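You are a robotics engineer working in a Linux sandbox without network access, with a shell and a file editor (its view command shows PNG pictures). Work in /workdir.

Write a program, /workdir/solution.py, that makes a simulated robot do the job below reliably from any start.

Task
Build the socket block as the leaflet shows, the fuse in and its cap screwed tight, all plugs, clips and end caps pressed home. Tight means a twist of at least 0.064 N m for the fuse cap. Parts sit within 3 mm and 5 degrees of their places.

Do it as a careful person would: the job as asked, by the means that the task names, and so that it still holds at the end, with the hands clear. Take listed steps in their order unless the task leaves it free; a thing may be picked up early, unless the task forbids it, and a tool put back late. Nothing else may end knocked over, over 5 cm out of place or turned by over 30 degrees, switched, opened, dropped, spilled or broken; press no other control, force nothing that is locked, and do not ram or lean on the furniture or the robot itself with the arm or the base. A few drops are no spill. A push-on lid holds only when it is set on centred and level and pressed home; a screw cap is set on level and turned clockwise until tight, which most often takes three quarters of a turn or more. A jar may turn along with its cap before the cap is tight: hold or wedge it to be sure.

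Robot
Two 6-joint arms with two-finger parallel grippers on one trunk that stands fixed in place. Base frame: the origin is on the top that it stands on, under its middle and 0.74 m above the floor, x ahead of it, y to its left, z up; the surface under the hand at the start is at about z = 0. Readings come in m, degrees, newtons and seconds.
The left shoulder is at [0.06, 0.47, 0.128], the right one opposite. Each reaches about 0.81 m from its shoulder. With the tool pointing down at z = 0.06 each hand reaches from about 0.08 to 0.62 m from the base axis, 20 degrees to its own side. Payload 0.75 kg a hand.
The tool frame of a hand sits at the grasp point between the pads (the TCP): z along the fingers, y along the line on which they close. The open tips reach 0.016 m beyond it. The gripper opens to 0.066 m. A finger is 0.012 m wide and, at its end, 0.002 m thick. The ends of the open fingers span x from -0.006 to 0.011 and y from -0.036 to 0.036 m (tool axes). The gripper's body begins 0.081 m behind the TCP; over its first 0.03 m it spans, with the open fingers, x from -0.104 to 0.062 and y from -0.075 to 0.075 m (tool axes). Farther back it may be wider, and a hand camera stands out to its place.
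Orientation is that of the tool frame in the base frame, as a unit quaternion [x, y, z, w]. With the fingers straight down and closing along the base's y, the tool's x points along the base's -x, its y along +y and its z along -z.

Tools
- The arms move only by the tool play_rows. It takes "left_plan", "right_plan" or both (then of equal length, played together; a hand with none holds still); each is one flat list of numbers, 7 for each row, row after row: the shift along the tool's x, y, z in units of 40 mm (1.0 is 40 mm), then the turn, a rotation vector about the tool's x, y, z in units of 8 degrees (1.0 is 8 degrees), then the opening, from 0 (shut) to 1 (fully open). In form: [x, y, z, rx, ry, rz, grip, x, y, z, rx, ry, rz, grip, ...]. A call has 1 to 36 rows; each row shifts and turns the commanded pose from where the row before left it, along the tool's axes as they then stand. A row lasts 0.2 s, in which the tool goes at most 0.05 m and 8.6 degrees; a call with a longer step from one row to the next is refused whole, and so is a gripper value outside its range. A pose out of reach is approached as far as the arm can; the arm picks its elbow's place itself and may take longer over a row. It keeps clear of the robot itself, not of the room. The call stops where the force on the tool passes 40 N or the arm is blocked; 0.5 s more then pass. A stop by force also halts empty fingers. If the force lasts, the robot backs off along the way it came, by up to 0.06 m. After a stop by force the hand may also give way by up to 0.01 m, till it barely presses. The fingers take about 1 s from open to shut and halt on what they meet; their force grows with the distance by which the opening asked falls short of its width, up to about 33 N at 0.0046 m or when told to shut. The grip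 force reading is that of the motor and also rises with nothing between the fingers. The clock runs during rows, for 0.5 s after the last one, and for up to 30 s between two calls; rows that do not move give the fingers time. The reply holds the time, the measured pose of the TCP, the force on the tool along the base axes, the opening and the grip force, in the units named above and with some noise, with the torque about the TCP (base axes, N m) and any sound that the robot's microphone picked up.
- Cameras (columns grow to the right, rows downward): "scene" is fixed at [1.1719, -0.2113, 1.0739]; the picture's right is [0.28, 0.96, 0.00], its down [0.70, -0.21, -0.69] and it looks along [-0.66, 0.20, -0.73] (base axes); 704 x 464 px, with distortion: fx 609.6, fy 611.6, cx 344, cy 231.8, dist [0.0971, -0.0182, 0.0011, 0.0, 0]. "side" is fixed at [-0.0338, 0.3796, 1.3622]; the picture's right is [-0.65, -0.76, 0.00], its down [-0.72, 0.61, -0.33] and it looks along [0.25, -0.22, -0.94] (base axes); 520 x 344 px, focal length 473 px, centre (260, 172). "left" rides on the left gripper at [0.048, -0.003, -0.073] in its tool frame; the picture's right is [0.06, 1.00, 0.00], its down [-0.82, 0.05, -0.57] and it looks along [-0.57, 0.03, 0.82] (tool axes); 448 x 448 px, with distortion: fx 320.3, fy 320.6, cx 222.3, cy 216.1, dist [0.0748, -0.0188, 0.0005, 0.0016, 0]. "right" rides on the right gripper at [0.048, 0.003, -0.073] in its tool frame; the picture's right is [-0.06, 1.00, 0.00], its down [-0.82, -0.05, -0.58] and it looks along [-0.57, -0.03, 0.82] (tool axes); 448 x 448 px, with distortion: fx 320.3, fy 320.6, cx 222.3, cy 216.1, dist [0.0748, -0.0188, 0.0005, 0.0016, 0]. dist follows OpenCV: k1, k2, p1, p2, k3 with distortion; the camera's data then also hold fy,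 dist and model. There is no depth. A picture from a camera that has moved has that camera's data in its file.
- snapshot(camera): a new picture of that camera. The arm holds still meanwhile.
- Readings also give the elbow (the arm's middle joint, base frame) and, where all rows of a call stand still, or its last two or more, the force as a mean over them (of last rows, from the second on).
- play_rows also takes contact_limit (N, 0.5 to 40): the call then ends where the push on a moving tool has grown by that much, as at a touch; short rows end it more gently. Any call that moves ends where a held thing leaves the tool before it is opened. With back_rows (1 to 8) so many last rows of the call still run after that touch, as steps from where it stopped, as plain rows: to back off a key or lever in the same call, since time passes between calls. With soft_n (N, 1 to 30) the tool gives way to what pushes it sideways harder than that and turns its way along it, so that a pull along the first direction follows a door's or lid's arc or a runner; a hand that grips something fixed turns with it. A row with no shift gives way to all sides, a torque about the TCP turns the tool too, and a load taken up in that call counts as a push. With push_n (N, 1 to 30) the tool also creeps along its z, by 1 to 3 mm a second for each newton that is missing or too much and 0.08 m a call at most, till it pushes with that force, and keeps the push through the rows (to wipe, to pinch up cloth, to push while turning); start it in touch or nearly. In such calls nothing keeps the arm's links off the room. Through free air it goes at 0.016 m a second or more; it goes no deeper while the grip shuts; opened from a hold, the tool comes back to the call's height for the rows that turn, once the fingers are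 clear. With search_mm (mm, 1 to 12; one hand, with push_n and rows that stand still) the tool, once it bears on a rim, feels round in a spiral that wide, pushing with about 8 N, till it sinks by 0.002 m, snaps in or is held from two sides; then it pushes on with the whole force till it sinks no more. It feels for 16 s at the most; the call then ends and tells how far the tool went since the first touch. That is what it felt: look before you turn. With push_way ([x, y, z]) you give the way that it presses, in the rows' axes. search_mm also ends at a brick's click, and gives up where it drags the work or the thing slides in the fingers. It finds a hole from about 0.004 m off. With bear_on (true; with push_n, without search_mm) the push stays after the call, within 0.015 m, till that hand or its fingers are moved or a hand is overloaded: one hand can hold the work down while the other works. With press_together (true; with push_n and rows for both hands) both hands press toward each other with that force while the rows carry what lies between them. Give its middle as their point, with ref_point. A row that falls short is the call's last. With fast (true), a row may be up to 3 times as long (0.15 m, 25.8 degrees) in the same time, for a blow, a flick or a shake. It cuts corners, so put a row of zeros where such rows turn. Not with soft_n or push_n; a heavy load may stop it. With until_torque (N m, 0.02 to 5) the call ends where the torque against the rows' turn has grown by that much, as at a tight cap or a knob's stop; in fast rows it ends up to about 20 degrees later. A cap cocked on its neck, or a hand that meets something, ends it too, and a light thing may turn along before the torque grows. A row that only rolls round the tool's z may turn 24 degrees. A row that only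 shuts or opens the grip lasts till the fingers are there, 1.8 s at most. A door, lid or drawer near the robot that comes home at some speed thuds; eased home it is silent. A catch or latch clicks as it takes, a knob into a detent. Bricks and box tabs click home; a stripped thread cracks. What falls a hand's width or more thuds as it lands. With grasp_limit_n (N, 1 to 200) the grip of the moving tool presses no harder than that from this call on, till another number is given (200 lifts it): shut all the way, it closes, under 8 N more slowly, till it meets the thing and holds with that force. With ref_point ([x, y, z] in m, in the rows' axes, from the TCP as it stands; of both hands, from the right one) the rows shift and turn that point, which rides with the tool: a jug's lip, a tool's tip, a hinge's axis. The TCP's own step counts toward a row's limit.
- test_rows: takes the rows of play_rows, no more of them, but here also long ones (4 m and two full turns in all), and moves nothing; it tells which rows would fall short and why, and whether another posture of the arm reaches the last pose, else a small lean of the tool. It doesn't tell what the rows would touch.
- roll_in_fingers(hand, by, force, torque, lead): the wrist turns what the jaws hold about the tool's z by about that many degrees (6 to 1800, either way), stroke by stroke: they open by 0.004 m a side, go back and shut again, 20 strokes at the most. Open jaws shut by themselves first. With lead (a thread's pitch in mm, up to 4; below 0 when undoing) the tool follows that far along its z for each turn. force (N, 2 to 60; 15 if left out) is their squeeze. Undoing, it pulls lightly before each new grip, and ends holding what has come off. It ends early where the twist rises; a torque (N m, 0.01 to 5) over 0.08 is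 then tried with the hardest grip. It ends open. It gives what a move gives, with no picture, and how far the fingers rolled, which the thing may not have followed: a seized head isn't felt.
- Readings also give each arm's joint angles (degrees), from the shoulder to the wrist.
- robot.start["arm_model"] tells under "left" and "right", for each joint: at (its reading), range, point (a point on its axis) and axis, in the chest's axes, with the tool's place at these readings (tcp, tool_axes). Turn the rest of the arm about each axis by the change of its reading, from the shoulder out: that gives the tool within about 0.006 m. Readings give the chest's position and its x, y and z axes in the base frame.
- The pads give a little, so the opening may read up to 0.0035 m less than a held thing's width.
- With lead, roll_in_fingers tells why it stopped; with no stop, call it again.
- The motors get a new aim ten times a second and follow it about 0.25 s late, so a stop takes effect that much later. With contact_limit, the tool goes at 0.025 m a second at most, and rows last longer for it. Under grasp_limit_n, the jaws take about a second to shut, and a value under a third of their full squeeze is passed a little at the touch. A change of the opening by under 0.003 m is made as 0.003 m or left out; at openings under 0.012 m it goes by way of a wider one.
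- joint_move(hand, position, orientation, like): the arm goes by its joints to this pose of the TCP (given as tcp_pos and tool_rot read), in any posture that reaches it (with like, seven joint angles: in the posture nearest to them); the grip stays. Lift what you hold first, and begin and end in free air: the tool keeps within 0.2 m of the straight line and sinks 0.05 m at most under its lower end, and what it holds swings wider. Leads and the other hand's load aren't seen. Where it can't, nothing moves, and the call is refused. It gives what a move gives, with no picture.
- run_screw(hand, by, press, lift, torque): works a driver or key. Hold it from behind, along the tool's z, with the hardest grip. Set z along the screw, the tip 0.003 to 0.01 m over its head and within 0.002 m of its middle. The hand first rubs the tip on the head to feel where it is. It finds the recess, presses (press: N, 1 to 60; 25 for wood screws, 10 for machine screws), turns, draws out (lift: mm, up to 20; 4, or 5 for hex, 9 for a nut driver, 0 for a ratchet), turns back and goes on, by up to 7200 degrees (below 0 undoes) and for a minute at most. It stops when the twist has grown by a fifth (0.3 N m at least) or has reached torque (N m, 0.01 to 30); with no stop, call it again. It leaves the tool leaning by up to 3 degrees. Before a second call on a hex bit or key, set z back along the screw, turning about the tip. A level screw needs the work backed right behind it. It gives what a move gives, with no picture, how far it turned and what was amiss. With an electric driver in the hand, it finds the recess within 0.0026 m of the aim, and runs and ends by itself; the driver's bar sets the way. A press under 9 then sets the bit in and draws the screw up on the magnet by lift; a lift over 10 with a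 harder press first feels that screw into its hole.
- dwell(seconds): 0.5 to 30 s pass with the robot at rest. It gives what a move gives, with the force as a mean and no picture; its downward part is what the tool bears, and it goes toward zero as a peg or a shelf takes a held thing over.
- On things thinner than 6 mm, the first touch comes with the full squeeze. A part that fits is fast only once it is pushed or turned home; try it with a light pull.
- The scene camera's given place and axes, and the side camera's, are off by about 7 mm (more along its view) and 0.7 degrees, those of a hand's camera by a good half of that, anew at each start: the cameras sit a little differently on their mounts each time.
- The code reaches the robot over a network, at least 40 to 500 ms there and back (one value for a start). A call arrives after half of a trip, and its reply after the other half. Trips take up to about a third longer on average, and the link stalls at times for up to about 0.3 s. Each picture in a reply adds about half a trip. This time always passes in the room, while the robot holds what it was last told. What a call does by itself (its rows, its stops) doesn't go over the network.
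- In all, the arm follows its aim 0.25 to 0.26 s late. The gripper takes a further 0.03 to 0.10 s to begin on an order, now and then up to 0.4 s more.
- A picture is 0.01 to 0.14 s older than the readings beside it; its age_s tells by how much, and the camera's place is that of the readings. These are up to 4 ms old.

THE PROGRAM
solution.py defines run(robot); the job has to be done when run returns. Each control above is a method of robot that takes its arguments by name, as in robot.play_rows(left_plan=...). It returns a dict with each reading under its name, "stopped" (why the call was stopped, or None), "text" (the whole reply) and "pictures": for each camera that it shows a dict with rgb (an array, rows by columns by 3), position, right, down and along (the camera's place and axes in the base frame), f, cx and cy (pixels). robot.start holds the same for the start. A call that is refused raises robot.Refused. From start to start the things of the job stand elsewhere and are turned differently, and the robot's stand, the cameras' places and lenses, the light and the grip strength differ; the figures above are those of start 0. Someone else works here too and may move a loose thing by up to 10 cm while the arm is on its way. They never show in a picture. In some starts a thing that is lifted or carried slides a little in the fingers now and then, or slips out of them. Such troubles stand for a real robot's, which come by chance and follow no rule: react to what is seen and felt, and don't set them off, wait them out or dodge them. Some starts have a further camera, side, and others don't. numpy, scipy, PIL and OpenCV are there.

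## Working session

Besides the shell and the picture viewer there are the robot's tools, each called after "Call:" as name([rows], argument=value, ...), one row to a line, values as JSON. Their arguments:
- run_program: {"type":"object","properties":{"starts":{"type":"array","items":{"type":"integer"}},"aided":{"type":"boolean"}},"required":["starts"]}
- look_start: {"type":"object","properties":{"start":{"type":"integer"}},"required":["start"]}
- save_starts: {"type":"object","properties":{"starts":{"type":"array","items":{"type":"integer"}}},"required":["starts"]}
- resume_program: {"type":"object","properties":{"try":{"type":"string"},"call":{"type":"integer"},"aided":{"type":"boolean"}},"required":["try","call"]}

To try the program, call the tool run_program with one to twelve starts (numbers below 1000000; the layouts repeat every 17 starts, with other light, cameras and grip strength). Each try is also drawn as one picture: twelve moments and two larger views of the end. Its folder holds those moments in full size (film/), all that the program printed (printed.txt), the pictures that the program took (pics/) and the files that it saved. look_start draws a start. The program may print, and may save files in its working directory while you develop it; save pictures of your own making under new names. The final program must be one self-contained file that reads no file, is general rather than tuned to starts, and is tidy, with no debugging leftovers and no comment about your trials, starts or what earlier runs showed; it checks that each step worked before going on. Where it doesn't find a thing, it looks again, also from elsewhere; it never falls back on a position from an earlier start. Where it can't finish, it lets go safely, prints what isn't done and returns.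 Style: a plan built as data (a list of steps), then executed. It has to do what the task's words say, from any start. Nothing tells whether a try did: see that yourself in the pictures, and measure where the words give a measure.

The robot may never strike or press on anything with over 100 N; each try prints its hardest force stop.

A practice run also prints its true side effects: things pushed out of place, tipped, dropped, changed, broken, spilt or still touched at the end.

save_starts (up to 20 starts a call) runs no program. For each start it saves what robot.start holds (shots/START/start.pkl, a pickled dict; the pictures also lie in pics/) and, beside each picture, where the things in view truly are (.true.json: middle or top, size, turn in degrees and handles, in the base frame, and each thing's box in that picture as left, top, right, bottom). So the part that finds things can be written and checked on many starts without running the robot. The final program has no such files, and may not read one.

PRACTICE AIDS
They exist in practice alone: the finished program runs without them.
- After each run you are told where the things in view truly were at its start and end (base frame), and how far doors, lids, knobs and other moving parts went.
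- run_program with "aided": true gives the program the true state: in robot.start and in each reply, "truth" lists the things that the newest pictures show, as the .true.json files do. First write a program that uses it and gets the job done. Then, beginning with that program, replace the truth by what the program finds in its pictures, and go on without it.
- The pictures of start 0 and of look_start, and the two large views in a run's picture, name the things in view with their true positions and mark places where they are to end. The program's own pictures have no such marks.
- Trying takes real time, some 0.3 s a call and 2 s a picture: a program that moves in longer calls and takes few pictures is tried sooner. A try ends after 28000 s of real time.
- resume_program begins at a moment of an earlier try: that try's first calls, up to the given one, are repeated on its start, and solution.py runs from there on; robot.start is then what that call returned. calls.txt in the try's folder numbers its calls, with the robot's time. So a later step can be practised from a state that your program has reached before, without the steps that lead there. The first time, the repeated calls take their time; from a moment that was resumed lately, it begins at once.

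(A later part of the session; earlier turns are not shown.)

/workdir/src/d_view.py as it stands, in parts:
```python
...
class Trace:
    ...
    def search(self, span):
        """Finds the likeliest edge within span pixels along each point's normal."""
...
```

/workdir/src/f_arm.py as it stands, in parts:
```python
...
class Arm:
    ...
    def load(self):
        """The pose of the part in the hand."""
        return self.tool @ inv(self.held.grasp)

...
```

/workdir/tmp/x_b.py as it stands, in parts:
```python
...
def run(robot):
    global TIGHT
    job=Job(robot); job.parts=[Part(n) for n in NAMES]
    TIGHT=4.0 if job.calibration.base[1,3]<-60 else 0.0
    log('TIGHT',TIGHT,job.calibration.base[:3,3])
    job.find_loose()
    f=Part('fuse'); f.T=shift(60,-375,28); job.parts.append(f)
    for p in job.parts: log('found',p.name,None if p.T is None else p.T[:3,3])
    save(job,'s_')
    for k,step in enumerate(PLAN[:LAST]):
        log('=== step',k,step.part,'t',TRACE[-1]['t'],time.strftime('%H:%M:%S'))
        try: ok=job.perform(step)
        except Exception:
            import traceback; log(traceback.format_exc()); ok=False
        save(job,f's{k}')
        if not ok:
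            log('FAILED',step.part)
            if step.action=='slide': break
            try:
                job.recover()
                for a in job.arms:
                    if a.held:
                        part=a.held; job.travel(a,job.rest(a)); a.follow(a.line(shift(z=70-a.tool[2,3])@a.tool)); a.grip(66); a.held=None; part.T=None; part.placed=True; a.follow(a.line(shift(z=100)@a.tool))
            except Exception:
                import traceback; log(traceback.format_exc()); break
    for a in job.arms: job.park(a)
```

```bash
cd /workdir; for r in 0 3 6 7 10 13; do echo == $r; grep -E "TROUBLE|FAILED|=== step|STOPPED" runs/021_start$r/log.txt | cut -c1-110 | awk '{printf "%s | ", $0} END {print ""}' | sed -e 's/=== step//g' -e 's/TROUBLE//g' | cut -c1-2600; done
```

```text
== 0
[47]  0 end cap t 79.6 18:50:29 | [54]  the end cap is no longer where it was | [115]  1 switch module t 226.9 18:51:41 | [203]  2 white outlet t 353.1 18:52:45 | [297]  3 grey outlet t 501.6 18:53:52 | [366]  4 red outlet t 610.7 18:54:41 | [487]  5 charger module t 778.2 18:55:57 | [584]  the charger module does not go under the rail's lips | [657]  6 data module t 957.5 18:57:39 | [726]  7 end cap t 1062.6 18:58:22 | [754]  the left camera finds no place to look from | [756]  the left camera finds no place to look from | [758]  the left camera finds no place to look from | [760]  the left camera finds no place to look from | [761] FAILED end cap | [766]  8 fuse t 1146.9 18:58:56 | [834]  the fuse is no longer where it was | [843]  no way to take the fuse to its place | [852]  no way to take the fuse to its place | [861]  no way to take the fuse to its place | [861] FAILED fuse | [861]  9 fuse cap t 1409.8 19:00:48 | [953]  10 clip t 1577.0 19:02:01 | [1002]  11 clip t 1665.9 19:02:43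 | [1042]  no free way for the left arm | [1043]  no free way for the left arm | [1044]  no free way for the left arm | [1044]  no free way for the left arm | [1044] FAILED clip | [1044]  12 outlet tester t 1738.7 19:03:18 | [1087]  13 plug timer t 1825.2 19:04:00 | [1144]  the plug timer does not go home | [1253]  the plug timer finds no way into its place | [1351]  the plug timer finds no way into its place | [1434]  the plug timer finds no way into its place | [1435] FAILED plug timer | [1439]  14 phone charger t 2170.7 19:08:49 | [1575]  the phone charger finds no way into its place | [1680]  the phone charger finds no way into its place | [1774]  the phone charger finds no way into its place | [1867]  the phone charger finds no way into its place | [1868] FAILED phone charger | [1872]  15 purple stick t 2582.0 19:14:48 | [1889]  the left camera finds no place to look from | [1891]  the left camera finds no place to look from | [1893]  the left camera finds no place to look from | [1895]  the left camera finds no place to look from | [1896] FAILED purple stick | [1900]  16 pink stick t 2651.6 19:15:16 | [1916]  the left camera finds no place to look from | [1918]  the left camera finds no place to look from | [1920]  the left camera finds no place to look from | [1922]  the left camera finds no place to look from | [1923] FAILED pink stick | [1927]  17 teal stick t 2716.6 19:15:50 | [1944]  the right hand did not get the teal stick | [2105]  the teal stick finds no way into its place | [2200] STOPPED left stopped in row 2 (left hand): the force on the tool passed its l
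== 3
[47]  0 end cap t 81.1 18:50:34 | [147]  1 switch module t 270.0 18:52:03 | [230]  2 white outlet t 404.1 18:53:07 | [344]  3 grey outlet t 579.2 18:54:24 | [421]  4 red outlet t 699.4 18:55:25 | [435]  the left hand did not get the red outlet | [477] STOPPED right stopped in row 8 (right hand): the held thing left the tool; the commanded pose is now the | [478]  the red outlet slipped out of the right hand | [496]  the red outlet is no longer where it was | [516] STOPPED right stopped in row 8 (right hand): the held thing left the tool; the commanded pose is now the | [517]  the red outlet slipped out of the right hand | [518] FAILED red outlet | 
== 6
[47]  0 end cap t 86.7 18:50:35 | [54] STOPPED left left hand out of reach, approached as far as the arm can | [55] STOPPED left left hand out of reach, approached as far as the arm can | [56] STOPPED left left hand out of reach, approached as far as the arm can | [58]  the left hand did not get the end cap | [67] STOPPED left left hand out of reach, approached as far as the arm can | [68] STOPPED left left hand out of reach, approached as far as the arm can | [69] STOPPED left left hand out of reach, approached as far as the arm can | [71]  the left hand did not get the end cap | [78] STOPPED left left hand out of reach, approached as far as the arm can | [78]  the left arm met something | [85] STOPPED left left hand out of reach, approached as far as the arm can | [85]  the left arm met something | [86] FAILED end cap | [87]  1 switch module t 197.7 18:51:20 | [189]  2 white outlet t 333.6 18:52:39 | [293]  3 grey outlet t 474.1 18:53:54 | [306] STOPPED right stopped in row 4 (right hand): the held thing left the tool; the commanded pose is now the | [307]  the grey outlet slipped out of the right hand | [528]  4 red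 outlet t 814.8 18:57:24 | [583]  the red outlet is no longer where it was | [590]  the red outlet is no longer where it was | [597]  the red outlet is no longer where it was | [604]  the red outlet is no longer where it was | [605] FAILED red outlet | 
== 7
[47]  0 end cap t 90.2 18:50:39 | [81]  1 switch module t 180.1 18:51:19 | [147]  2 white outlet t 303.3 18:52:20 | [231]  3 grey outlet t 461.0 18:53:27 | [277]  4 red outlet t 546.1 18:54:05 | [386]  5 charger module t 713.9 18:55:22 | [424]  6 data module t 785.8 18:55:54 | [494]  7 end cap t 901.0 18:56:44 | [515] STOPPED left stopped in row 5 (left hand): the force on the tool passed its limit at 40 N (the readings  | [519]  the left camera finds no place to look from | [521]  the left camera finds no place to look from | [523]  the left camera finds no place to look from | [525]  the left camera finds no place to look from | [526] FAILED end cap | [531]  8 fuse t 995.9 18:57:30 | [597]  the fuse is nowhere to be seen | [607]  the fuse is no longer where it was | [620]  no way to take the fuse to its place | [632]  no way to take the fuse to its place | [632] FAILED fuse | [632]  9 fuse cap t 1278.4 18:59:33 | [649]  the right hand did not get the fuse cap | [667]  the right hand did not get the fuse cap | [741]  the right hand did not get the fuse cap | [760] STOPPED right stopped in row 1 (right hand): the force on the tool passed its limit at 40 N (the reading | [762] STOPPED right stopped in row 1 (right hand): the force on the tool passed its limit at 43 N (the reading | [764]  the right hand did not get the fuse cap | [765] FAILED fuse cap | [766]  10 clip t 1612.8 19:01:52 | [876]  11 clip t 1840.9 19:03:48 | [950]  12 outlet tester t 1984.3 19:04:49 | [991]  the outlet tester finds no way into its place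 | [1091] STOPPED right stopped in row 2 (right hand): the force on the tool passed its limit at 40 N (the readin | [1094]  the outlet tester does not go home | [1106]  the outlet tester finds no way into its place | [1117]  the outlet tester finds no way into its place | [1118] FAILED outlet tester | [1120] STOPPED right stopped in row 5 (right hand): the force on the tool passed its limit at 40 N (the readin | [1123] STOPPED right stopped in row 3 (right hand): the force on the tool passed its limit at 40 N (the readin | 
== 10
[47]  0 end cap t 81.0 18:50:28 | [82]  1 switch module t 166.8 18:51:06 | [112]  the switch module is no longer where it was | [180]  2 white outlet t 345.1 18:52:33 | [266]  3 grey outlet t 493.2 18:53:35 | [346]  4 red outlet t 621.6 18:54:31 | [409]  5 charger module t 729.3 18:55:15 | [422]  the right hand did not get the charger module | [470]  6 data module t 838.6 18:55:59 | [534]  7 end cap t 941.0 18:56:41 | [586]  8 fuse t 1028.7 18:57:21 | [652]  the fuse is no longer where it was | [661]  no way to take the fuse to its place | [669]  no way to take the fuse to its place | [677]  no way to take the fuse to its place | [677] FAILED fuse | [677]  9 fuse cap t 1282.7 18:59:15 | [739]  10 clip t 1427.8 19:00:13 | [790]  11 clip t 1514.4 19:00:55 | [842]  12 outlet tester t 1598.9 19:01:33 | [923]  13 plug timer t 1742.7 19:02:39 | [972] STOPPED right stopped in row 2 (right hand): the force on the tool passed its limit at 40 N (the reading | [983]  14 phone charger t 1847.8 19:03:37 | [1134]  the phone charger finds no way into its place | [1261]  the phone charger finds no way into its place | [1383]  the phone charger does not go home | [1470] STOPPED right stopped in row 2 (right hand): the force on the tool passed its limit at 40 N (the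 readin | [1473]  the phone charger does not go home | [1474] FAILED phone charger | [1479]  15 purple stick t 2327.2 19:11:21 | [1610]  the purple stick finds no way into its place | [1717]  the purple stick finds no way into its place | [1832]  the purple stick finds no way into its place | [1947]  the purple stick finds no way into its place | [1948] FAILED purple stick | [1952]  16 pink stick t 2760.2 19:17:49 | [2080]  the pink stick finds no way into its place | [2196]  the pink stick finds no way into its place | [2307]  the pink stick finds no way into its place | [2416]  the pink stick finds no way into its place | [2417] FAILED pink stick | 
== 13
[47]  0 end cap t 85.5 18:50:39 | [90]  the right camera finds no place to look from | [92]  the right camera finds no place to look from | [94]  the right camera finds no place to look from | [96]  the right camera finds no place to look from | [97] FAILED end cap | [102]  1 switch module t 224.3 18:51:42 | [152]  2 white outlet t 306.7 18:52:26 | [218]  the white outlet is no longer where it was | [225]  the white outlet is no longer where it was | [232]  the white outlet is no longer where it was | [239]  the white outlet is no longer where it was | [240] FAILED white outlet | 
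```

```bash
cd /workdir; sed -n 336,362p runs/021_start10/log.txt | cut -c1-700; sed -n 449,478p runs/021_start0/log.txt | cut -c1-700; grep -n -E "^ *73[0-3]" runs/021_start10/calls.txt | cut -c1-300; ls runs/021_start10/ | grep -E "v07[23]"
```

```text
[731] rolled [ -4.5    2.72   1.89  -4.62  -1.   159.96] ce: [-1.5, 0.0, 0.3]
left_moment: [-0.38, -0.11, 0.03]
left_width: 0.0198
left_gripper_force: 13.1
left_joint angles: [50.2, 14.0, 0.0, 99.8, 2.5, 66.9, -147.0]
left_elbow: [0.143, 0.3699, 0.4049]
right_tcp_pos: [0.3635, 0.0227, 0.2153]
right_tool_rot: [0.788, -0.527, -0.264, -0.179]
right_ft_force: [-1.8, -1.9, -0.1]
right_moment: [-0.03, 0.0, -0.01]
right_width: 0.0287
right_gripper_force: 0.0
right_joint angles: [47.5, 34.3, 0.0, 49.6, 33.6, 80.0, -66.1]
right_elbow: [0.2071, -0.309, 0.3421]
chest position: [-0.0001, -0.0, 0.128]
chest axes: [[1.0, 0.0, 0.0], [0.0, 1.0, 0.0], [0.0, 0.0, 1.0]]
heard: pop
fingers rolled: 259.0
strokes: 3
stopped: it has come off its thread and is still held
[739] measure fuse cap [-1.   -1.43  2.1   0.45  1.1   0.01] <fill -0.84 edges 0.76/78 q 0.68 lead 0> at [  0.51 116.46  72.81] -109.9 rail [-0.44  0.78  0.05]
[739] RESULT fuse cap [  0.34   1.6    1.99  -7.2   -0.53 159.86]
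[739] saved s9
[739] === step 10 clip t 1427.8 19:00:13
[744] confirm clip [ 0.04 -0.14  0.   -0.    0.    0.18] <fill 0.57 edges 0.88/143 q 2.34 lead 16>
[744] plan clip 7.1 [('pick', 'right', 0), ('pass', 'right', 42), ('fit', 'left', 0)]
[746] before grasp clip [ 0.11 -0.08 -0.25 -0.18  0.02  0.01] <fill 0.66 edges 0.90/99 q 2.47 lead 0> <cam 0.94/47 ok 0.9>
[934] measure switch module [-0.21  0.33 -0.33  0.03  0.07 -0.75] <fill 0.48 edges 0.79/240 q 2.05 lead 0> at [ -0.37 126.07  38.23] -90.1 rail [-0.53  0.68 -0.15]
[940]   set on 0 [-1.    0.    2.81  0.04  0.03 -0.16] snap
[941]   set on 2 [-1.   -0.01  2.7  -0.12  0.04 -0.16] snap
[942]   set on 4 [-1.   -0.11  2.7  -0.12  0.04  0.08] snap
[943]   set on 6 [-1.   -0.12  2.7  -0.28  0.04  0.08] snap
[945] inspect 2 fuse cap [-0.13 -0.16 -0.09  0.02  0.84  0.  ] share 0.80 of 55 [0, -9, -14, -4, -19, -21, -6, -4, -5, -5] width 19.7 <cam 0.79/271 ok 1.2> <cam 0.92/139 ok 0.4>
[945] seen [ 0.45  0.25  2.73  0.77 -0.14  0.19]
[946] rolled [-1.39  0.32  2.98  0.37  0.19 -0.65] eft_ft_force: [-0.4, -1.7, 0.6]
left_moment: [0.14, 0.14, -0.02]
left_width: 0.0199
left_gripper_force: 17.1
left_joint angles: [52.9, 14.6, 0.0, 99.8, -1.7, 64.1, -40.3]
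left_elbow: [0.1399, 0.364, 0.4033]
right_tcp_pos: [0.3073, 0.0184, 0.2031]
right_tool_rot: [0.679, -0.665, -0.22, -0.218]
right_ft_force: [-3.1, -4.6, -0.9]
right_moment: [-0.01, -0.07, -0.01]
right_width: 0.0277
right_gripper_force: 0.1
right_joint angles: [56.1, 17.8, 0.0, 78.2, 24.1, 55.6, -43.9]
right_elbow: [0.1431, -0.347, 0.3949]
chest position: [0.0001, -0.0002, 0.128]
chest axes: [[1.0, 0.0, 0.0], [0.0, 1.0, 0.0], [0.0, 0.0, 1.0]]
fingers rolled: 0.0
strokes: 1
stopped: it has come off its thread and is still held
[953] measure fuse cap [ 1.14  0.16 -0.17 -1.09 -1.72 -0.  ] <fill -0.96 edges 0.80/77 q 0.64 lead 0> at [ -0.98 116.5   71.34] -0.7 rail [-0.36  0.78 -0.16]
[953] RESULT fuse cap [-1.45  0.41  3.23  1.24  0.19 -0.63]
[953] saved s9
[953] === step 10 clip t 1577.0 19:02:01
730:730 1377.2 s snapshot
731:731 1405.8 s roll_in_fingers
732:732 1407.2 s play_rows
733:733 1410.4 s play_rows
v0722_3_inspect.jpg
v0722_4_inspect.jpg
v0722_5_measure.jpg
v0722_6_measure.jpg
v0730_7_inspect.jpg
v0730_8_inspect.jpg
v0739_0_measure.jpg
v0739_9_measure.jpg
```

```bash
cd /workdir; grep -aE "feel|push|pressed|seen|=== step 1[2-4]|RESULT (out|plug|phone)" runs/021_start10/log.txt | awk '/step 12/{on=1} on' | sed -E 's/ +/ /g; s/\[ /[/g' | cut -c1-120 | awk '/feel/{last[n++%3]=$0; next} {if(n){for(i=(n>3?n-3:0);i<n;i++)print last[i%3]; n=0}; print}' | head -90
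```

```text
[842] === step 12 outlet tester t 1598.9 19:01:33
[906] feel 0 [-0.37 0.44 -0.42 0.16 -0.02 -0.11] [1.7, -3.0, 4.8] 
[907] feel 2 [-0.48 0.98 -3.63 0.27 0.1 -0.02] [0.8, -0.3, 4.8] 
[908] feel 4 [-0.62 1.18 -6.81 0.15 -0. -0.18] [1.9, -4.3, 6.7] 
[909] push 9 [3.32 77.71 105.14] [3.2, -6.6, 9.4] 
[910] push 12 [2.91 77.35 102.73] [3.3, -6.3, 15.1] 
[911] push 15 [3.01 77.62 100.49] [5.5, -9.2, 20.1] 
[912] push 18 [2.47 77.22 97.78] [4.3, -9.8, 20.4] 
[913] push 21 [2.84 77.47 95.86] [7.8, -13.8, 28.7] snap
[914] pressed outlet tester True [-0.68 1.26 0.24 -0.02 -1.12 -0.25]
[916] seen [-0.46 1.4 0.25 -0.09 -0.19 -0.24]
[923] RESULT outlet tester True [-0.66 1.18 0.46 0.38 -0.34 -0.37]
[923] === step 13 plug timer t 1742.7 19:02:39
[964] feel 2 [-0.56 -1.15 -3.57 -0.19 0.06 0.29] [8.4, 15.1, 3.3] 
[965] feel 4 [-0.37 -0.74 -5.81 -0.26 -0.16 0.04] [1.3, 3.2, 6.8] 
[966] feel 7 [-0.46 -1.28 -10.75 -0.58 -0.37 0.38] [2.4, 8.1, 8.5] 
[967] push 9 [-1.95 23.32 96.3 ] [8.8, 19.3, 14.3] 
[968] push 12 [-2.91 23.17 96.28] [8.6, 20.5, 18.4] 
[969] push 15 [-3.44 22.16 96.16] [2.0, 9.8, 15.4] 
[970] push 18 [-3.89 20.85 95.55] [6.8, 19.7, 20.3] 
[971] push 21 [-4.25 18.74 94.72] [10.9, 25.7, 24.7] pop
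[973] pressed plug timer True [-2.04 -8.14 4.46 -3.22 -5.64 0.97]
[975] seen [-1.98 -5.38 6.3 0.06 -4.78 0.6 ]
[983] RESULT plug timer True [-0.52 -5.12 6.08 0.4 0.08 0.52]
[983] === step 14 phone charger t 1847.8 19:03:37
[1368] feel 13 [-1.45 -0.02 -1.62 0.04 -0.75 0.31] [-3.6, 1.8, 16.8] 
[1372] feel 0 [-0.23 -1.43 -5.35 -0.5 0.24 -0.13] [2.1, 2.5, 6.6] 
[1373] feel 2 [-0.26 -1.83 -6.52 -0.25 0.02 -0.19] [9.1, 16.0, 3.4] 
[1374] push 9 [-2.11 -18.65 105.87] [0.9, 4.1, 13.1] 
[1375] push 12 [-2.58 -18.49 105.52] [1.8, 8.9, 17.9] 
[1376] push 15 [-3.23 -18.61 105.22] [1.4, 8.9, 18.8] 
[1377] push 18 [-4.08 -18.95 105.09] [2.8, 11.3, 20.5] 
[1378] push 21 [-4.13 -20.58 103.92] [4.2, 14.0, 22.8] 
[1379] push 24 [-4.24 -22.85 102.08] [5.7, 13.4, 25.5] 
[1380] push 26 [-4.19 -25.04 99.42] [3.1, 12.3, 26.3] 
[1381] pressed phone charger False [-1.92 -9.66 6.89 -3.87 -4.32 0.76]
[1383] seen [-1.8 -7.34 9.77 0.1 -3.53 0.47]
[1457] feel 7 [0.52 0.43 -1.47 -0.31 0.07 0.13] [-11.1, -16.4, 6.6] 
[1462] feel 0 [-0.77 -1.41 -4.85 -0.52 0.17 -0.47] [11.3, 18.6, 2.4] 
[1463] feel 2 [-0.98 -2.11 -5.92 -0.26 -0.06 -0.51] [10.4, 17.8, 2.8] 
[1464] push 9 [-2.69 -18.29 102.94] [6.4, 14.4, 15.5] 
[1465] push 12 [-3.59 -18.53 102.69] [8.4, 21.2, 20.5] 
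[1466] push 15 [-4.18 -19.06 102.65] [8.5, 20.2, 21.9] 
[1467] push 18 [-4.57 -19.43 102.53] [8.5, 19.9, 25.1] 
[1468] push 21 [-4.95 -19.77 102.36] [6.2, 15.9, 26.2] 
[1469] push 24 [-5.33 -20.73 101.39] [6.3, 16.9, 28.5] 
[1471] pressed phone charger False [-3.24 -8.03 10.16 -1.3 -3.7 -0.42]
[1473] seen [-3.3 -5.69 12.25 -4.54 -4. -0.03]
```

```bash
cd /workdir; cat runs/021_start*/log.txt | grep -a " closed " | awk '{printf "%.1f\n", $3-$5}' | sort -n | uniq -c | awk '{printf "%s:%s ", $2, $1}'; echo; cat > tmp/e1.py <<'E'
import pickle,numpy as np,glob
np.set_printoptions(precision=2,suppress=True,linewidth=170)
for r in (0,3,6,10,13):
    T=pickle.load(open(f'runs/021_start{r}/trace.pkl','rb'))
    e=np.array([t['goal']-t['q'] for t in T if 'goal' in t and t['force'] is None and not t['stopped']])
    print(r,len(e),np.percentile(np.abs(e),95,axis=0),np.percentile(np.abs(e),99.5,axis=0),np.abs(e).max(0))
E
python3 tmp/e1.py
```

```text
-2.2:1 -1.6:1 -1.4:1 -1.3:4 -1.2:9 -1.1:1 -1.0:6 -0.9:9 -0.8:14 -0.7:23 -0.6:16 -0.5:2 -0.4:7 -0.3:13 -0.2:5 0.0:1 2.6:1 
0 1176 [0.43 0.5  0.66 0.64 0.55 0.62] [1.04 0.92 1.03 1.07 0.84 1.12] [2.02 2.   1.23 1.56 0.94 1.89]
3 261 [0.49 0.58 1.06 0.71 0.8  0.68] [0.9  1.26 2.2  1.26 1.27 1.05] [1.03 1.47 3.4  1.4  1.73 1.11]
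6 239 [0.47 0.92 1.38 0.49 0.97 0.66] [ 8.11  6.37  4.34  4.62 11.    7.29] [11.15  6.4   4.37  5.98 11.05  9.81]
10 1153 [0.42 0.5  0.76 0.56 0.56 0.56] [0.81 0.93 1.38 0.95 0.91 0.95] [1.33 1.35 2.01 1.58 1.2  1.31]
13 104 [0.48 0.44 0.71 0.87 0.52 0.58] [0.65 0.84 1.79 1.1  1.04 0.87] [0.65 1.13 2.66 1.2  1.5  0.9 ]
```

```bash
cd /workdir; for r in 0 7; do grep -aE "feel|push|pressed|seen|=== step 1[2-7]|RESULT (out|plug|phone|teal)" runs/021_start$r/log.txt | awk '/step 12/{on=1} on' | sed -E 's/ +/ /g; s/\[ /[/g' | cut -c1-120 | awk '/feel/{last[n++%3]=$0; next} {if(n && /push/){for(i=(n>3?n-3:0);i<n;i++)print last[i%3]}; n=0; print}' | head -75; done
```

```text
[1044] === step 12 outlet tester t 1738.7 19:03:18
[1072] feel 0 [-1.07 0.81 -1.85 0.05 -0.07 -0.11] [0.1, -1.8, 4.4] 
[1073] feel 2 [-0.98 0.3 -5.97 0.4 0.27 0.12] [-6.5, 10.0, 1.0] 
[1074] push 9 [-6.36 78.06 108.36] [3.8, -4.3, 10.8] 
[1075] push 12 [-6.76 78.46 105.35] [-0.8, 0.4, 13.1] 
[1076] push 15 [-7.05 78.57 102.02] [4.8, -7.4, 18.5] 
[1077] push 18 [-7.54 78.57 99.62] [7.9, -9.7, 26.3] snap
[1078] pressed outlet tester True [-2.61 1.74 0.59 0.3 0.14 0.06]
[1080] seen [-0.26 0.79 0.75 0.2 -0.48 0.1 ]
[1087] RESULT outlet tester True [-0.09 0.56 0.63 0.26 0.18 0.14]
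[1087] === step 13 plug timer t 1825.2 19:04:00
[1132] feel 0 [0.34 -0.28 -0.52 0. -0.08 0.02] [10.7, 18.2, 1.6] 
[1133] feel 2 [0.45 -0.95 -1.78 -0.15 -0.25 0.01] [-2.0, -2.9, 1.9] 
[1134] feel 4 [0.02 -1.29 -6.71 -0.47 -0.43 0.09] [-6.5, -11.8, -0.5] 
[1135] push 9 [-0.99 21.57 101.02] [6.5, 15.6, 12.4] 
[1136] push 12 [-1.71 20.93 100.9 ] [5.3, 14.8, 14.6] 
[1137] push 15 [-2.32 18.8 100.6 ] [2.3, 10.7, 15.9] 
[1138] push 18 [-2.8 16.67 100.44] [3.2, 10.1, 19.1] 
[1139] push 21 [-3.29 13.54 99.96] [1.4, 7.7, 20.7] 
[1140] push 24 [-3.47 9.73 99.4 ] [9.4, 22.1, 27.2] 
[1141] push 26 [-3.86 6.68 99.18] [9.7, 23.0, 29.1] 
[1142] pressed plug timer False [-1.84 -19.51 6.66 -5.04 -5.77 -0.98]
[1144] seen [-2.69 -17.47 7.82 -0.97 -5.46 -1.19]
[1439] === step 14 phone charger t 2170.7 19:08:49
[1872] === step 15 purple stick t 2582.0 19:14:48
[1900] === step 16 pink stick t 2651.6 19:15:16
[1927] === step 17 teal stick t 2716.6 19:15:50
[2186] feel 7 [0.66 1.16 1.03 0.07 -0.26 -0.1 ] [6.5, -15.8, 15.6] 
[2192] feel 0 [-0.83 -0.65 -1.71 0.16 0.17 0.16] [11.0, -20.7, 2.4] 
[2193] feel 2 [-1.14 0.45 -9.19 0.47 0.11 -0.29] [9.6, -20.9, 1.3] 
[2194] push 9 [-3.12 -107.92 100.87] [3.6, -9.2, 10.6] 
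[2195] push 12 [-3.22 -106.53 100.95] [9.4, -20.3, 15.6] 
[2196] push 15 [-3.54 -102.5 100.02] [8.0, -16.7, 18.4] 
[2197] push 18 [-3.47 -97.37 97.62] [4.3, -10.1, 19.7] 
[2198] push 21 [-3.18 -87.05 87.24] [3.2, -2.7, 16.3] 
[2199] push 24 [-4.34 -80.94 75.95] [9.8, -19.7, 21.9] 
[2201] pressed teal stick False [-2.96 32.15 -23.6 6.02 -0.2 0.33]
[2203] seen [-1.67 31.65 -23.98 6.03 -0.22 0.41]
[2211] RESULT teal stick False [-1.67 31.65 -23.98 6.03 -0.22 0.41]
[950] === step 12 outlet tester t 1984.3 19:04:49
[1077] feel 7 [-1.38 1.86 0.54 -0.06 -0.22 0.21] [-7.5, -9.9, 11.1] 
[1085] feel 0 [0.09 -0.64 0.16 0.19 -0.28 -0.08] [7.7, 16.0, 8.1] 
[1086] feel 2 [-0.01 -1.09 -7.53 -0.62 0.01 0.28] [-7.9, -15.5, 1.0] 
[1087] push 9 [-1.52 72.37 106.2 ] [1.9, 5.8, 11.7] 
[1088] push 12 [-1.93 69.89 102.19] [6.6, 14.1, 20.1] 
[1089] push 15 [-2.23 68. 99.81] [9.5, 18.9, 23.1] 
[1090] push 18 [-2.53 67.29 99.6 ] [10.6, 22.1, 29.2] 
[1092] pressed outlet tester False [-0.84 -10.36 1.27 -1.8 -1.51 0.7 ]
[1094] seen [-0.34 -9.3 2.86 2. -0.86 0.23]
```

```bash
cd /workdir; cat tmp/tr.py; python3 tmp/tr.py 021_start0 1131 1142 | cut -c1-260; python3 tmp/tr.py 021_start10 906 914 | cut -c1-260
```

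```text
import pickle,sys,numpy as np
np.set_printoptions(precision=2,suppress=True,linewidth=200)
T=pickle.load(open(f'/workdir/runs/{sys.argv[1]}/trace.pkl','rb')); a,b=int(sys.argv[2]),int(sys.argv[3])
for r in T:
    if a<=r['call']<=b: print(r['call'],r['hand'][0],r['t'],'q',r['q'],'cmd-q',r['cmd']-r['q'] if 'cmd' in r else '','F',r['F'],'w',round(r['w'],1),r['g'],(r['stopped'] or '')[:60])
1131 r 1902.5 q [ 61.23 -38.53  41.34  10.12  73.41 -32.3 ] cmd-q [ 0.15 -2.06  0.18  0.27  0.24  0.24] F [10.2, 17.6, 0.0] w 40.9 32.9 
1132 r 1903.3 q [ 61.24 -38.74  41.83   9.91  72.71 -32.33] cmd-q [ 0.13 -1.94  0.28  0.05 -0.38  0.26] F [10.7, 18.2, 1.6] w 40.9 32.7 
1133 r 1904.0 q [ 61.27 -38.83  42.21   9.68  72.48 -32.3 ] cmd-q [ 0.08  0.42  0.14  0.18 -0.07  0.24] F [-2.0, -2.9, 1.9] w 40.9 32.6 
1134 r 1904.8 q [ 61.4  -38.7   42.86   9.38  71.89 -32.31] cmd-q [-0.07  0.97 -0.58  0.2   0.44  0.19] F [-6.5, -11.8, -0.5] w 40.9 33.1 
1135 r 1905.8 q [ 61.69 -38.4   43.05   8.29  72.1  -31.99] cmd-q [-0.22  0.35  1.03 -0.31 -0.09 -0.13] F [6.5, 15.6, 12.4] w 40.9 32.5 
1136 r 1906.7 q [ 62.03 -38.68  43.54   7.37  71.84 -31.66] cmd-q [-0.26  1.33  0.99 -0.77  0.57 -0.12] F [5.3, 14.8, 14.6] w 40.9 32.9 
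1137 r 1907.7 q [ 62.34 -39.26  44.6    6.3   71.35 -31.02] cmd-q [-0.24  2.03  0.67 -0.82  1.02 -0.43] F [2.3, 10.7, 15.9] w 40.9 32.5 
1138 r 1908.7 q [ 62.7  -39.66  45.29   5.05  71.22 -30.58] cmd-q [-0.28  2.27  1.29 -0.7   0.87 -0.22] F [3.2, 10.1, 19.1] w 41.2 32.3 
1139 r 1909.6 q [ 62.98 -40.2   46.3    3.93  71.02 -29.92] cmd-q [-0.2   2.8   1.24 -0.69  1.13 -0.43] F [1.4, 7.7, 20.7] w 41.2 32.6 
1140 r 1910.6 q [ 63.25 -40.93  47.67   2.65  70.57 -29.07] cmd-q [-0.2   3.38  1.12 -0.31  1.58 -0.61] F [9.4, 22.1, 27.2] w 41.2 33.2 
1141 r 1911.5 q [ 63.46 -41.35  48.42   1.71  70.62 -28.56] cmd-q [-0.14  3.36  1.91 -0.17  1.18 -0.26] F [9.7, 23.0, 29.1] w 41.2 32.9 
1142 r 1912.5 q [ 63.53 -41.52  48.65   1.65  70.43 -28.4 ] cmd-q [ 0.02 -0.59 -0.42  0.22  0.21  0.09] F [-2.3, -4.5, -5.2] w 41.2 33.5 
906 l 1718.7 q [-52.33 -60.28  75.18  -4.07  76.33 -54.31] cmd-q [ 0.27 -0.28  0.38 -0.23 -0.54 -0.05] F [1.7, -3.0, 4.8] w 31.0 32.8 
907 l 1719.5 q [-52.29 -60.1   75.54  -4.11  75.94 -54.34] cmd-q [ 0.22 -0.11  0.27 -0.04 -0.32 -0.07] F [0.8, -0.3, 4.8] w 31.0 33.2 
908 l 1720.3 q [-52.3  -60.08  76.14  -4.09  75.17 -54.19] cmd-q [ 0.19  0.13  0.2   0.12 -0.11 -0.18] F [1.9, -4.3, 6.7] w 31.0 33.3 
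909 l 1721.3 q [-52.29 -59.85  76.44  -4.03  74.73 -54.28] cmd-q [ 0.16  0.24  0.87  0.58 -0.21  0.04] F [3.2, -6.6, 9.4] w 31.0 33.2 
910 l 1722.3 q [-52.52 -59.89  76.98  -3.67  73.93 -54.69] cmd-q [0.39 0.82 0.84 0.49 0.12 0.35] F [3.3, -6.3, 15.1] w 31.0 32.7 
911 l 1723.2 q [-52.6  -59.82  77.33  -3.42  73.47 -54.82] cmd-q [ 0.24  1.02  1.25  0.72 -0.21  0.07] F [5.5, -9.2, 20.1] w 31.0 32.4 
912 l 1724.2 q [-52.66 -59.72  77.71  -3.5   72.89 -54.81] cmd-q [ 0.22  1.29  1.42  1.16 -0.1  -0.06] F [4.3, -9.8, 20.4] w 31.0 32.7 
913 l 1725.2 q [-52.7  -59.89  78.36  -3.26  71.95 -54.77] cmd-q [ 0.21  1.87  1.36  1.06  0.25 -0.1 ] F [7.8, -13.8, 28.7] w 31.0 33.0 
914 l 1726.0 q [-52.7  -59.93  78.38  -3.26  71.97 -54.78] cmd-q [ 0.17 -1.16 -0.36 -0.03 -0.14 -0.05] F [-1.2, 1.2, -2.7] w 31.0 33.0 
```

```bash
cd /workdir; grep -a -A14 "step 8 fuse" runs/021_start10/log.txt | cut -c1-200; ls runs/021_start10 | grep -E "v0(59|6)" | tr '\n' ' '; ls tmp/*.py | tr '\n' ' '; cat tmp/m.py tmp/ld.py
```

```text
[586] === step 8 fuse t 1028.7 18:57:21
[591] measure switch module [ 0.    0.33  0.32 -0.05 -0.04  0.04] <fill 0.52 edges 0.81/282 q 2.13 lead 0> at [  0.21 126.47  37.82] -90.0 rail [-0.12  0.82 -0.04]
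[596] confirm fuse [ 0.17  0.14 -1.28  1.38 -3.31 -0.18] <fill -0.47 edges 0.79/24 q 1.12 lead 100>
[647] confirm fuse [ 12.06  48.99  31.69  11.53 -36.57 168.71] <fill 0.79 edges 0.34/83 q 1.47 lead 100>
[649] confirm fuse [  6.92  77.37  19.47 -58.07 -49.56 125.16] <fill 0.85 edges 0.65/45 q 2.16 lead 100>
[649] plan fuse 3.3 [('pick', 'left', 43), ('fit', 'left', 0)]
[652] before grasp fuse [-0.09 -0.12  0.03 -0.02 -0.04  0.13] <fill 0.00 edges 0.18/21 q 0.36 lead 0> <cam 0.91/301 ok 0.4>
[652] TROUBLE the fuse is no longer where it was
[657] measure switch module [-0.04 -0.14  0.29 -0.04 -0.01  0.01] <fill 0.55 edges 0.78/249 q 2.11 lead 0> at [  0.27 126.51  38.11] -90.0 rail [-0.3   0.63 -0.07]
[661] confirm fuse [ -14.13   51.76  -41.59   20.52   21.93 -135.04] <fill 0.23 edges 0.86/13 q 1.95 lead 100>
[661] plan fuse inf []
[661] TROUBLE no way to take the fuse to its place
[665] measure switch module [ 0.09 -0.04  0.23 -0.06 -0.01  0.07] <fill 0.54 edges 0.78/244 q 2.10 lead 0> at [  0.39 126.42  38.34] -89.9 rail [-0.28  0.68 -0.05]
[669] confirm fuse [  9.51  30.32  25.65  31.15 -18.8   -5.57] <fill 0.51 edges 0.85/30 q 2.20 lead 100>
[669] plan fuse inf []
v0591_1_measure.jpg v0591_2_measure.jpg v0596_3_confirm.jpg v0596_4_confirm.jpg v0649_5_confirm.jpg v0649_6_confirm.jpg v0649_7_confirm.jpg v0652_8_before.jpg v0657_0_measure.jpg v0657_9_measure.jpg v0661_1_confirm.jpg v0661_2_confirm.jpg v0665_3_measure.jpg v0665_4_measure.jpg v0669_5_confirm.jpg v0669_6_confirm.jpg v0673_7_measure.jpg v0673_8_measure.jpg v0677_0_confirm.jpg v0677_9_confirm.jpg v0681_1_measure.jpg v0681_2_measure.jpg v0688_3_confirm.jpg v0688_4_confirm.jpg v0688_5_confirm.jpg v0690_6_before.jpg v0695_7_inspect.jpg v0697_8_inspect.jpg tmp/ba0.py tmp/base.py tmp/board.py tmp/build.py tmp/c1.py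 tmp/cover.py tmp/data.py tmp/dev.py tmp/e1.py tmp/ed.py tmp/err.py tmp/err2.py tmp/err3.py tmp/err4.py tmp/fingers.py tmp/keep.py tmp/ld.py tmp/lib.py tmp/m.py tmp/mont.py tmp/ortho.py tmp/p1.py tmp/parts.py tmp/parts2.py tmp/play.py tmp/q.py tmp/s2.py tmp/s3.py tmp/s4.py tmp/stiff.py tmp/t1.py tmp/t2.py tmp/t3.py tmp/t4.py tmp/t5.py tmp/t6.py tmp/t7.py tmp/t8.py tmp/t9.py tmp/tr.py tmp/truth.py tmp/x_a.py tmp/x_b.py tmp/x_ins.py tmp/x_k.py tmp/x_noise.py tmp/x_r.py tmp/x_settle.py tmp/x_survey.py import sys,cv2,glob,numpy as np
fs=[f for a in sys.argv[3:] for f in sorted(glob.glob(a))]; nc=int(sys.argv[1]); sz=int(sys.argv[2])
ims=[cv2.resize(cv2.imread(f),(sz,sz),interpolation=cv2.INTER_AREA) for f in fs]
for i,f in zip(ims,fs): cv2.putText(i,f.split('/')[-1][:-4],(4,14),0,0.45,(255,0,255),1)
while len(ims)%nc: ims.append(ims[0]*0)
cv2.imwrite('/workdir/tmp/a.png',np.vstack([np.hstack(ims[i:i+nc]) for i in range(0,len(ims),nc)]))
import sys,types,builtins,pickle,glob,os
os.chdir('/workdir')
exec(open('/workdir/tmp/lib.py').read())
builtins.GL=globals()
def load(path):
    u=pickle.Unpickler(open(path,'rb')); u.persistent_load=lambda i: None if i=='robot' else KINDS[i]
    return u.load()[1]
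```

```bash
cd /workdir; cat runs/021_start*/log.txt | grep -a " measure " | sed -E 's/ +/ /g; s/\[ /[/g' | python3 -c "
import sys,re,collections
d=collections.defaultdict(list)
for l in sys.stdin:
    m=re.search(r'measure (.*?) \[.*fill (\S+) edges (\S+)/(\d+)',l)
    d[m[1]].append((float(m[3]),float(m[2]),int(m[4])))
for k,v in d.items(): print(k,' '.join(f'{a:.2f}({b:.1f})' for a,b,c in sorted(v))[:700])
"
```

```text
end cap 0.88(0.6) 0.93(0.5) 0.93(0.6) 0.93(0.7) 0.96(0.7)
switch module 0.71(0.2) 0.72(0.4) 0.73(0.3) 0.73(0.3) 0.73(0.4) 0.74(0.3) 0.74(0.4) 0.74(0.4) 0.75(0.4) 0.76(0.4) 0.77(0.4) 0.78(0.3) 0.78(0.4) 0.78(0.4) 0.78(0.4) 0.78(0.5) 0.78(0.5) 0.78(0.6) 0.78(0.6) 0.79(0.5) 0.79(0.5) 0.79(0.5) 0.79(0.6) 0.80(0.4) 0.80(0.4) 0.81(0.5) 0.81(0.5) 0.82(0.4) 0.82(0.5) 0.83(0.5)
white outlet 0.29(-0.1) 0.30(-0.1) 0.32(-0.1) 0.32(-0.1) 0.52(-0.5) 0.67(-0.5) 0.73(-0.5) 0.85(-0.3) 0.90(-0.2) 0.90(0.1) 0.91(-0.0) 0.91(0.0) 0.91(0.0) 0.91(0.1) 0.92(-0.3) 0.92(-0.1) 0.92(-0.0) 0.93(-0.1) 0.93(0.0) 0.93(0.1) 0.95(-0.2) 0.95(-0.0)
grey outlet 0.51(0.1) 0.64(0.2) 0.68(-0.1) 0.68(-0.1) 0.69(-0.1) 0.78(0.2) 0.79(-0.0) 0.79(0.1) 0.79(0.2) 0.81(0.1) 0.82(0.0) 0.82(0.2) 0.83(0.1) 0.83(0.2) 0.84(0.1) 0.86(0.1) 0.88(0.1)
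red outlet 0.28(0.5) 0.30(0.5) 0.32(0.5) 0.33(0.5) 0.49(0.7) 0.50(0.3) 0.50(0.4) 0.52(0.6) 0.55(0.7) 0.56(-0.3) 0.57(-0.3) 0.57(0.6) 0.59(-0.3) 0.61(-0.4) 0.78(0.6) 0.79(0.6) 0.85(0.6) 0.90(0.6)
charger module 0.50(0.5) 0.50(0.6) 0.51(0.1) 0.51(0.6) 0.52(0.5) 0.53(0.5) 0.54(0.1) 0.54(0.6) 0.59(0.6) 0.63(0.5) 0.67(0.6) 0.69(0.5) 0.91(0.7) 0.91(0.7) 0.91(0.7)
data module 0.52(0.0) 0.52(0.1) 0.54(0.0) 0.54(0.1) 0.55(0.1) 0.55(0.2) 0.59(0.4) 0.60(0.2) 0.64(0.3) 0.87(0.6) 0.88(0.6) 0.90(0.6)
fuse cap 0.76(-0.8) 0.80(-1.0)
clip 0.75(0.8) 0.81(0.8) 0.82(0.8) 0.83(0.8) 0.84(0.8)
outlet tester 0.91(0.6) 0.92(0.6)
teal stick 0.42(0.0)
plug timer 0.84(0.3)
```

```bash
cd /workdir; python3 - <<'E'
import cv2,numpy as np
fs=['runs/021_start10/v0596_3_confirm.jpg','runs/021_start10/v0596_4_confirm.jpg','runs/021_start10/v0730_7_inspect.jpg','runs/021_start10/v0730_8_inspect.jpg']
ims=[cv2.imread(f) for f in fs]
out=[cv2.resize(i[100:300,235:435],(500,500),interpolation=cv2.INTER_CUBIC) for i in ims[:2]]+[cv2.resize(i,(500,500)) for i in ims[2:]]
cv2.imwrite('tmp/a.png',np.vstack([np.hstack(out[:2]),np.hstack(out[2:])]))
E
cat tmp/t7.py | head -40; cat tmp/lib.py
```

```text
exec(open("/workdir/tmp/lib.py").read())
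S=pickle.load(open('tmp/pix.pkl','rb')); shape=tuple(BINS[:,2].astype(int)); ims=[];labels=[]
for k,v in S.items():
    idx=np.array(np.unravel_index(v[:,0],shape)).T; x=BINS[:,0]+BINS[:,1]*(idx+0.5)
    print(f'{k:15s}',len(x),np.median(x,0),(np.percentile(x,84,0)-np.percentile(x,16,0))/2,np.percentile(x[:,2],[3,97]))
    H=np.zeros(shape); np.add.at(H,tuple(idx.T),1)
    a=H.sum(2); a=(255*(a/a.max())**0.35).astype(np.uint8); a=cv2.resize(a,None,fx=2,fy=2,interpolation=0); a=cv2.cvtColor(a,cv2.COLOR_GRAY2BGR); a[100,:,1]|=90; a[:,120,1]|=90
    ims.append(a); labels.append(k)
mont(ims,7,labels=labels)
import glob,pickle,json,time,sys,os
for f in sorted(glob.glob('/workdir/src/*.py')): exec(compile(open(f).read(),f,'exec'))
np.set_printoptions(precision=2,suppress=True,linewidth=170)
def draw(view,traces,scale=2,gamma=0.8,crop=None):
    im=(255*(np.clip(view.image,0,255)/255)**gamma).astype(np.uint8)[:,:,::-1]
    im=cv2.resize(im,None,fx=scale,fy=scale,interpolation=cv2.INTER_CUBIC)
    for t in traces:
        for p,o,s in zip(t.pixels,t.offset,t.strength):
            c=(0,255,0) if s>0 and abs(o)<0.8 else (0,255,255) if s>0 and abs(o)<2 else (0,0,255)
            q=(p+0.5)*scale-0.5
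            cv2.circle(im,(int(round(q[0]*8)),int(round(q[1]*8))),8 if scale>=2 else 5,c,-1,cv2.LINE_AA,3)
    if crop is not None:
        c,r=crop; im=cv2.getRectSubPix(im,(int(2*r*scale),int(2*r*scale)),(float(c[0]*scale),float(c[1]*scale)))
    return im
def mont(ims,nc,name='tmp/a.png',labels=None):
    ims=[np.ascontiguousarray(i) for i in ims]
    if labels is not None:
        for i,s in zip(ims,labels): cv2.putText(i,str(s),(4,16),0,0.5,(255,0,255),2)
    while len(ims)%nc: ims.append(ims[0]*0)
    cv2.imwrite('/workdir/'+name,np.vstack([np.hstack(ims[i:i+nc]) for i in range(0,len(ims),nc)]))
class Counted:
    """makes Shape.count repeatable for finite differences"""
    def __init__(s,build): s.build=build; s.counts=None
    def __call__(s,P,fresh=False):
        orig=Shape.count
        if fresh or s.counts is None:
            s.counts=[]
            def c(self,l): n=orig(self,l); s.counts.append(n); return n
        else:
            it=iter(s.counts)
            def c(self,l): return next(it)
        Shape.count=c
        try: return s.build(P)
        finally: Shape.count=orig
def bundle(build,P,sig,terms,spans=(5,3,2),blockers=lambda v:(),verbose=True):
    """build(P)->{name:shape}; terms: (view,camnode,shape name,body node). Optimises P and the nodes."""
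    B=Counted(build); names=[k for k in P if sig.get(k,sig['*'])>0]; P0=dict(P); P=dict(P)
    nodes=list({id(n):n for t in terms for n in (t[1],t[3]) if n.info is not None}.values())
    m=len(names); slot={id(n):np.arange(m+6*i,m+6*i+6) for i,n in enumerate(nodes)}; N=m+6*len(nodes)
    byview={}
    for t in terms: byview.setdefault(id(t[0]),[]).append(t)
    for span in spans:
        S=B(P,True); D={k:B({**P,k:P[k]+0.05}) for k in names}
        dep={n:[k for k in names if not(np.array_equal(D[k][n].p,S[n].p) and np.array_equal(D[k][n].radius,S[n].radius))] for n in S}
        data=[]
        for view,cam,n,body in terms:
            tr=Trace(view,cam.T,S[n],body.T,[(S[t[2]],t[3].T) for t in byview[id(view)] if t[3] is not body or t[2]!=n]+list(blockers(view))).search(span)
            if not len(tr.index): data.append(None); continue
            miss,Jb,Jc=tr.equations(cam.T,body.T); eye=apply(inv(body.T),cam.T[:3,3]); gl=Jb[:,:3]@body.T[:3,:3]
            Js=[((D[k][n].facing(eye)[0][tr.index]-tr.local)*gl).sum(1)/0.05 for k in dep[n]]
            Js=[np.where(abs(j)>30,0,j) for j in Js]
            J=[np.array(Js).T.reshape(len(miss),-1)]; idx=[np.array([names.index(k) for k in dep[n]],int)]
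            for nd,JJ in ((body,Jb),(cam,Jc)):
                if id(nd) in slot: J.append(JJ); idx.append(slot[id(nd)])
            data.append((tr,miss,np.hstack(J),np.concatenate(idx)))
        x=np.zeros(N)
        for sc in (0.7,0.4,0.3,0.3):
            H=np.zeros((N,N)); b=np.zeros(N)
            for i,k in enumerate(names): w=1/sig.get(k,sig['*'])**2; H[i,i]+=w; b[i]+=w*(P0[k]-P[k])
            for nd in nodes: s=slot[id(nd)]; H[np.ix_(s,s)]+=nd.info; b[s]+=nd.info@gap(nd.prior,nd.T)
            for d in data:
                if d is None: continue
                tr,miss,J,idx=d; r=miss+J@x[idx]; w=tr.weight*tr.strength/(1+(r/(sc*span))**2)**2
                H[np.ix_(idx,idx)]+=(J.T*w)@J; b[idx]-=J.T@(w*miss)
            x=np.linalg.solve(H,b)
        for i,k in enumerate(names): P[k]+=x[i]
        for nd in nodes: nd.T=moved(nd.T,x[slot[id(nd)]])
        if verbose: print('span',span,'share',round(sum(d[0].support() for d in data if d)/sum(d[0].weight.sum() for d in data if d),3),flush=True)
    sd=np.sqrt(np.diag(np.linalg.inv(H)))
    if verbose: print(' '.join(f'{k}={P[k]:.2f}'+(f'(±{sd[i]:.1f})' if sd[i]>0.25 else '') for i,k in enumerate(names)))
    return P,[d[0] if d else None for d in data]
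def tool_read(r,h): return pose(Rotation.from_quat(r[h+'_tool_rot']).as_matrix(),1000*np.array(r[h+'_tcp_pos']))
def use(n): exec(open(f'/workdir/tmp/{n}.py').read().split('\nif __name__')[0],globals())
```

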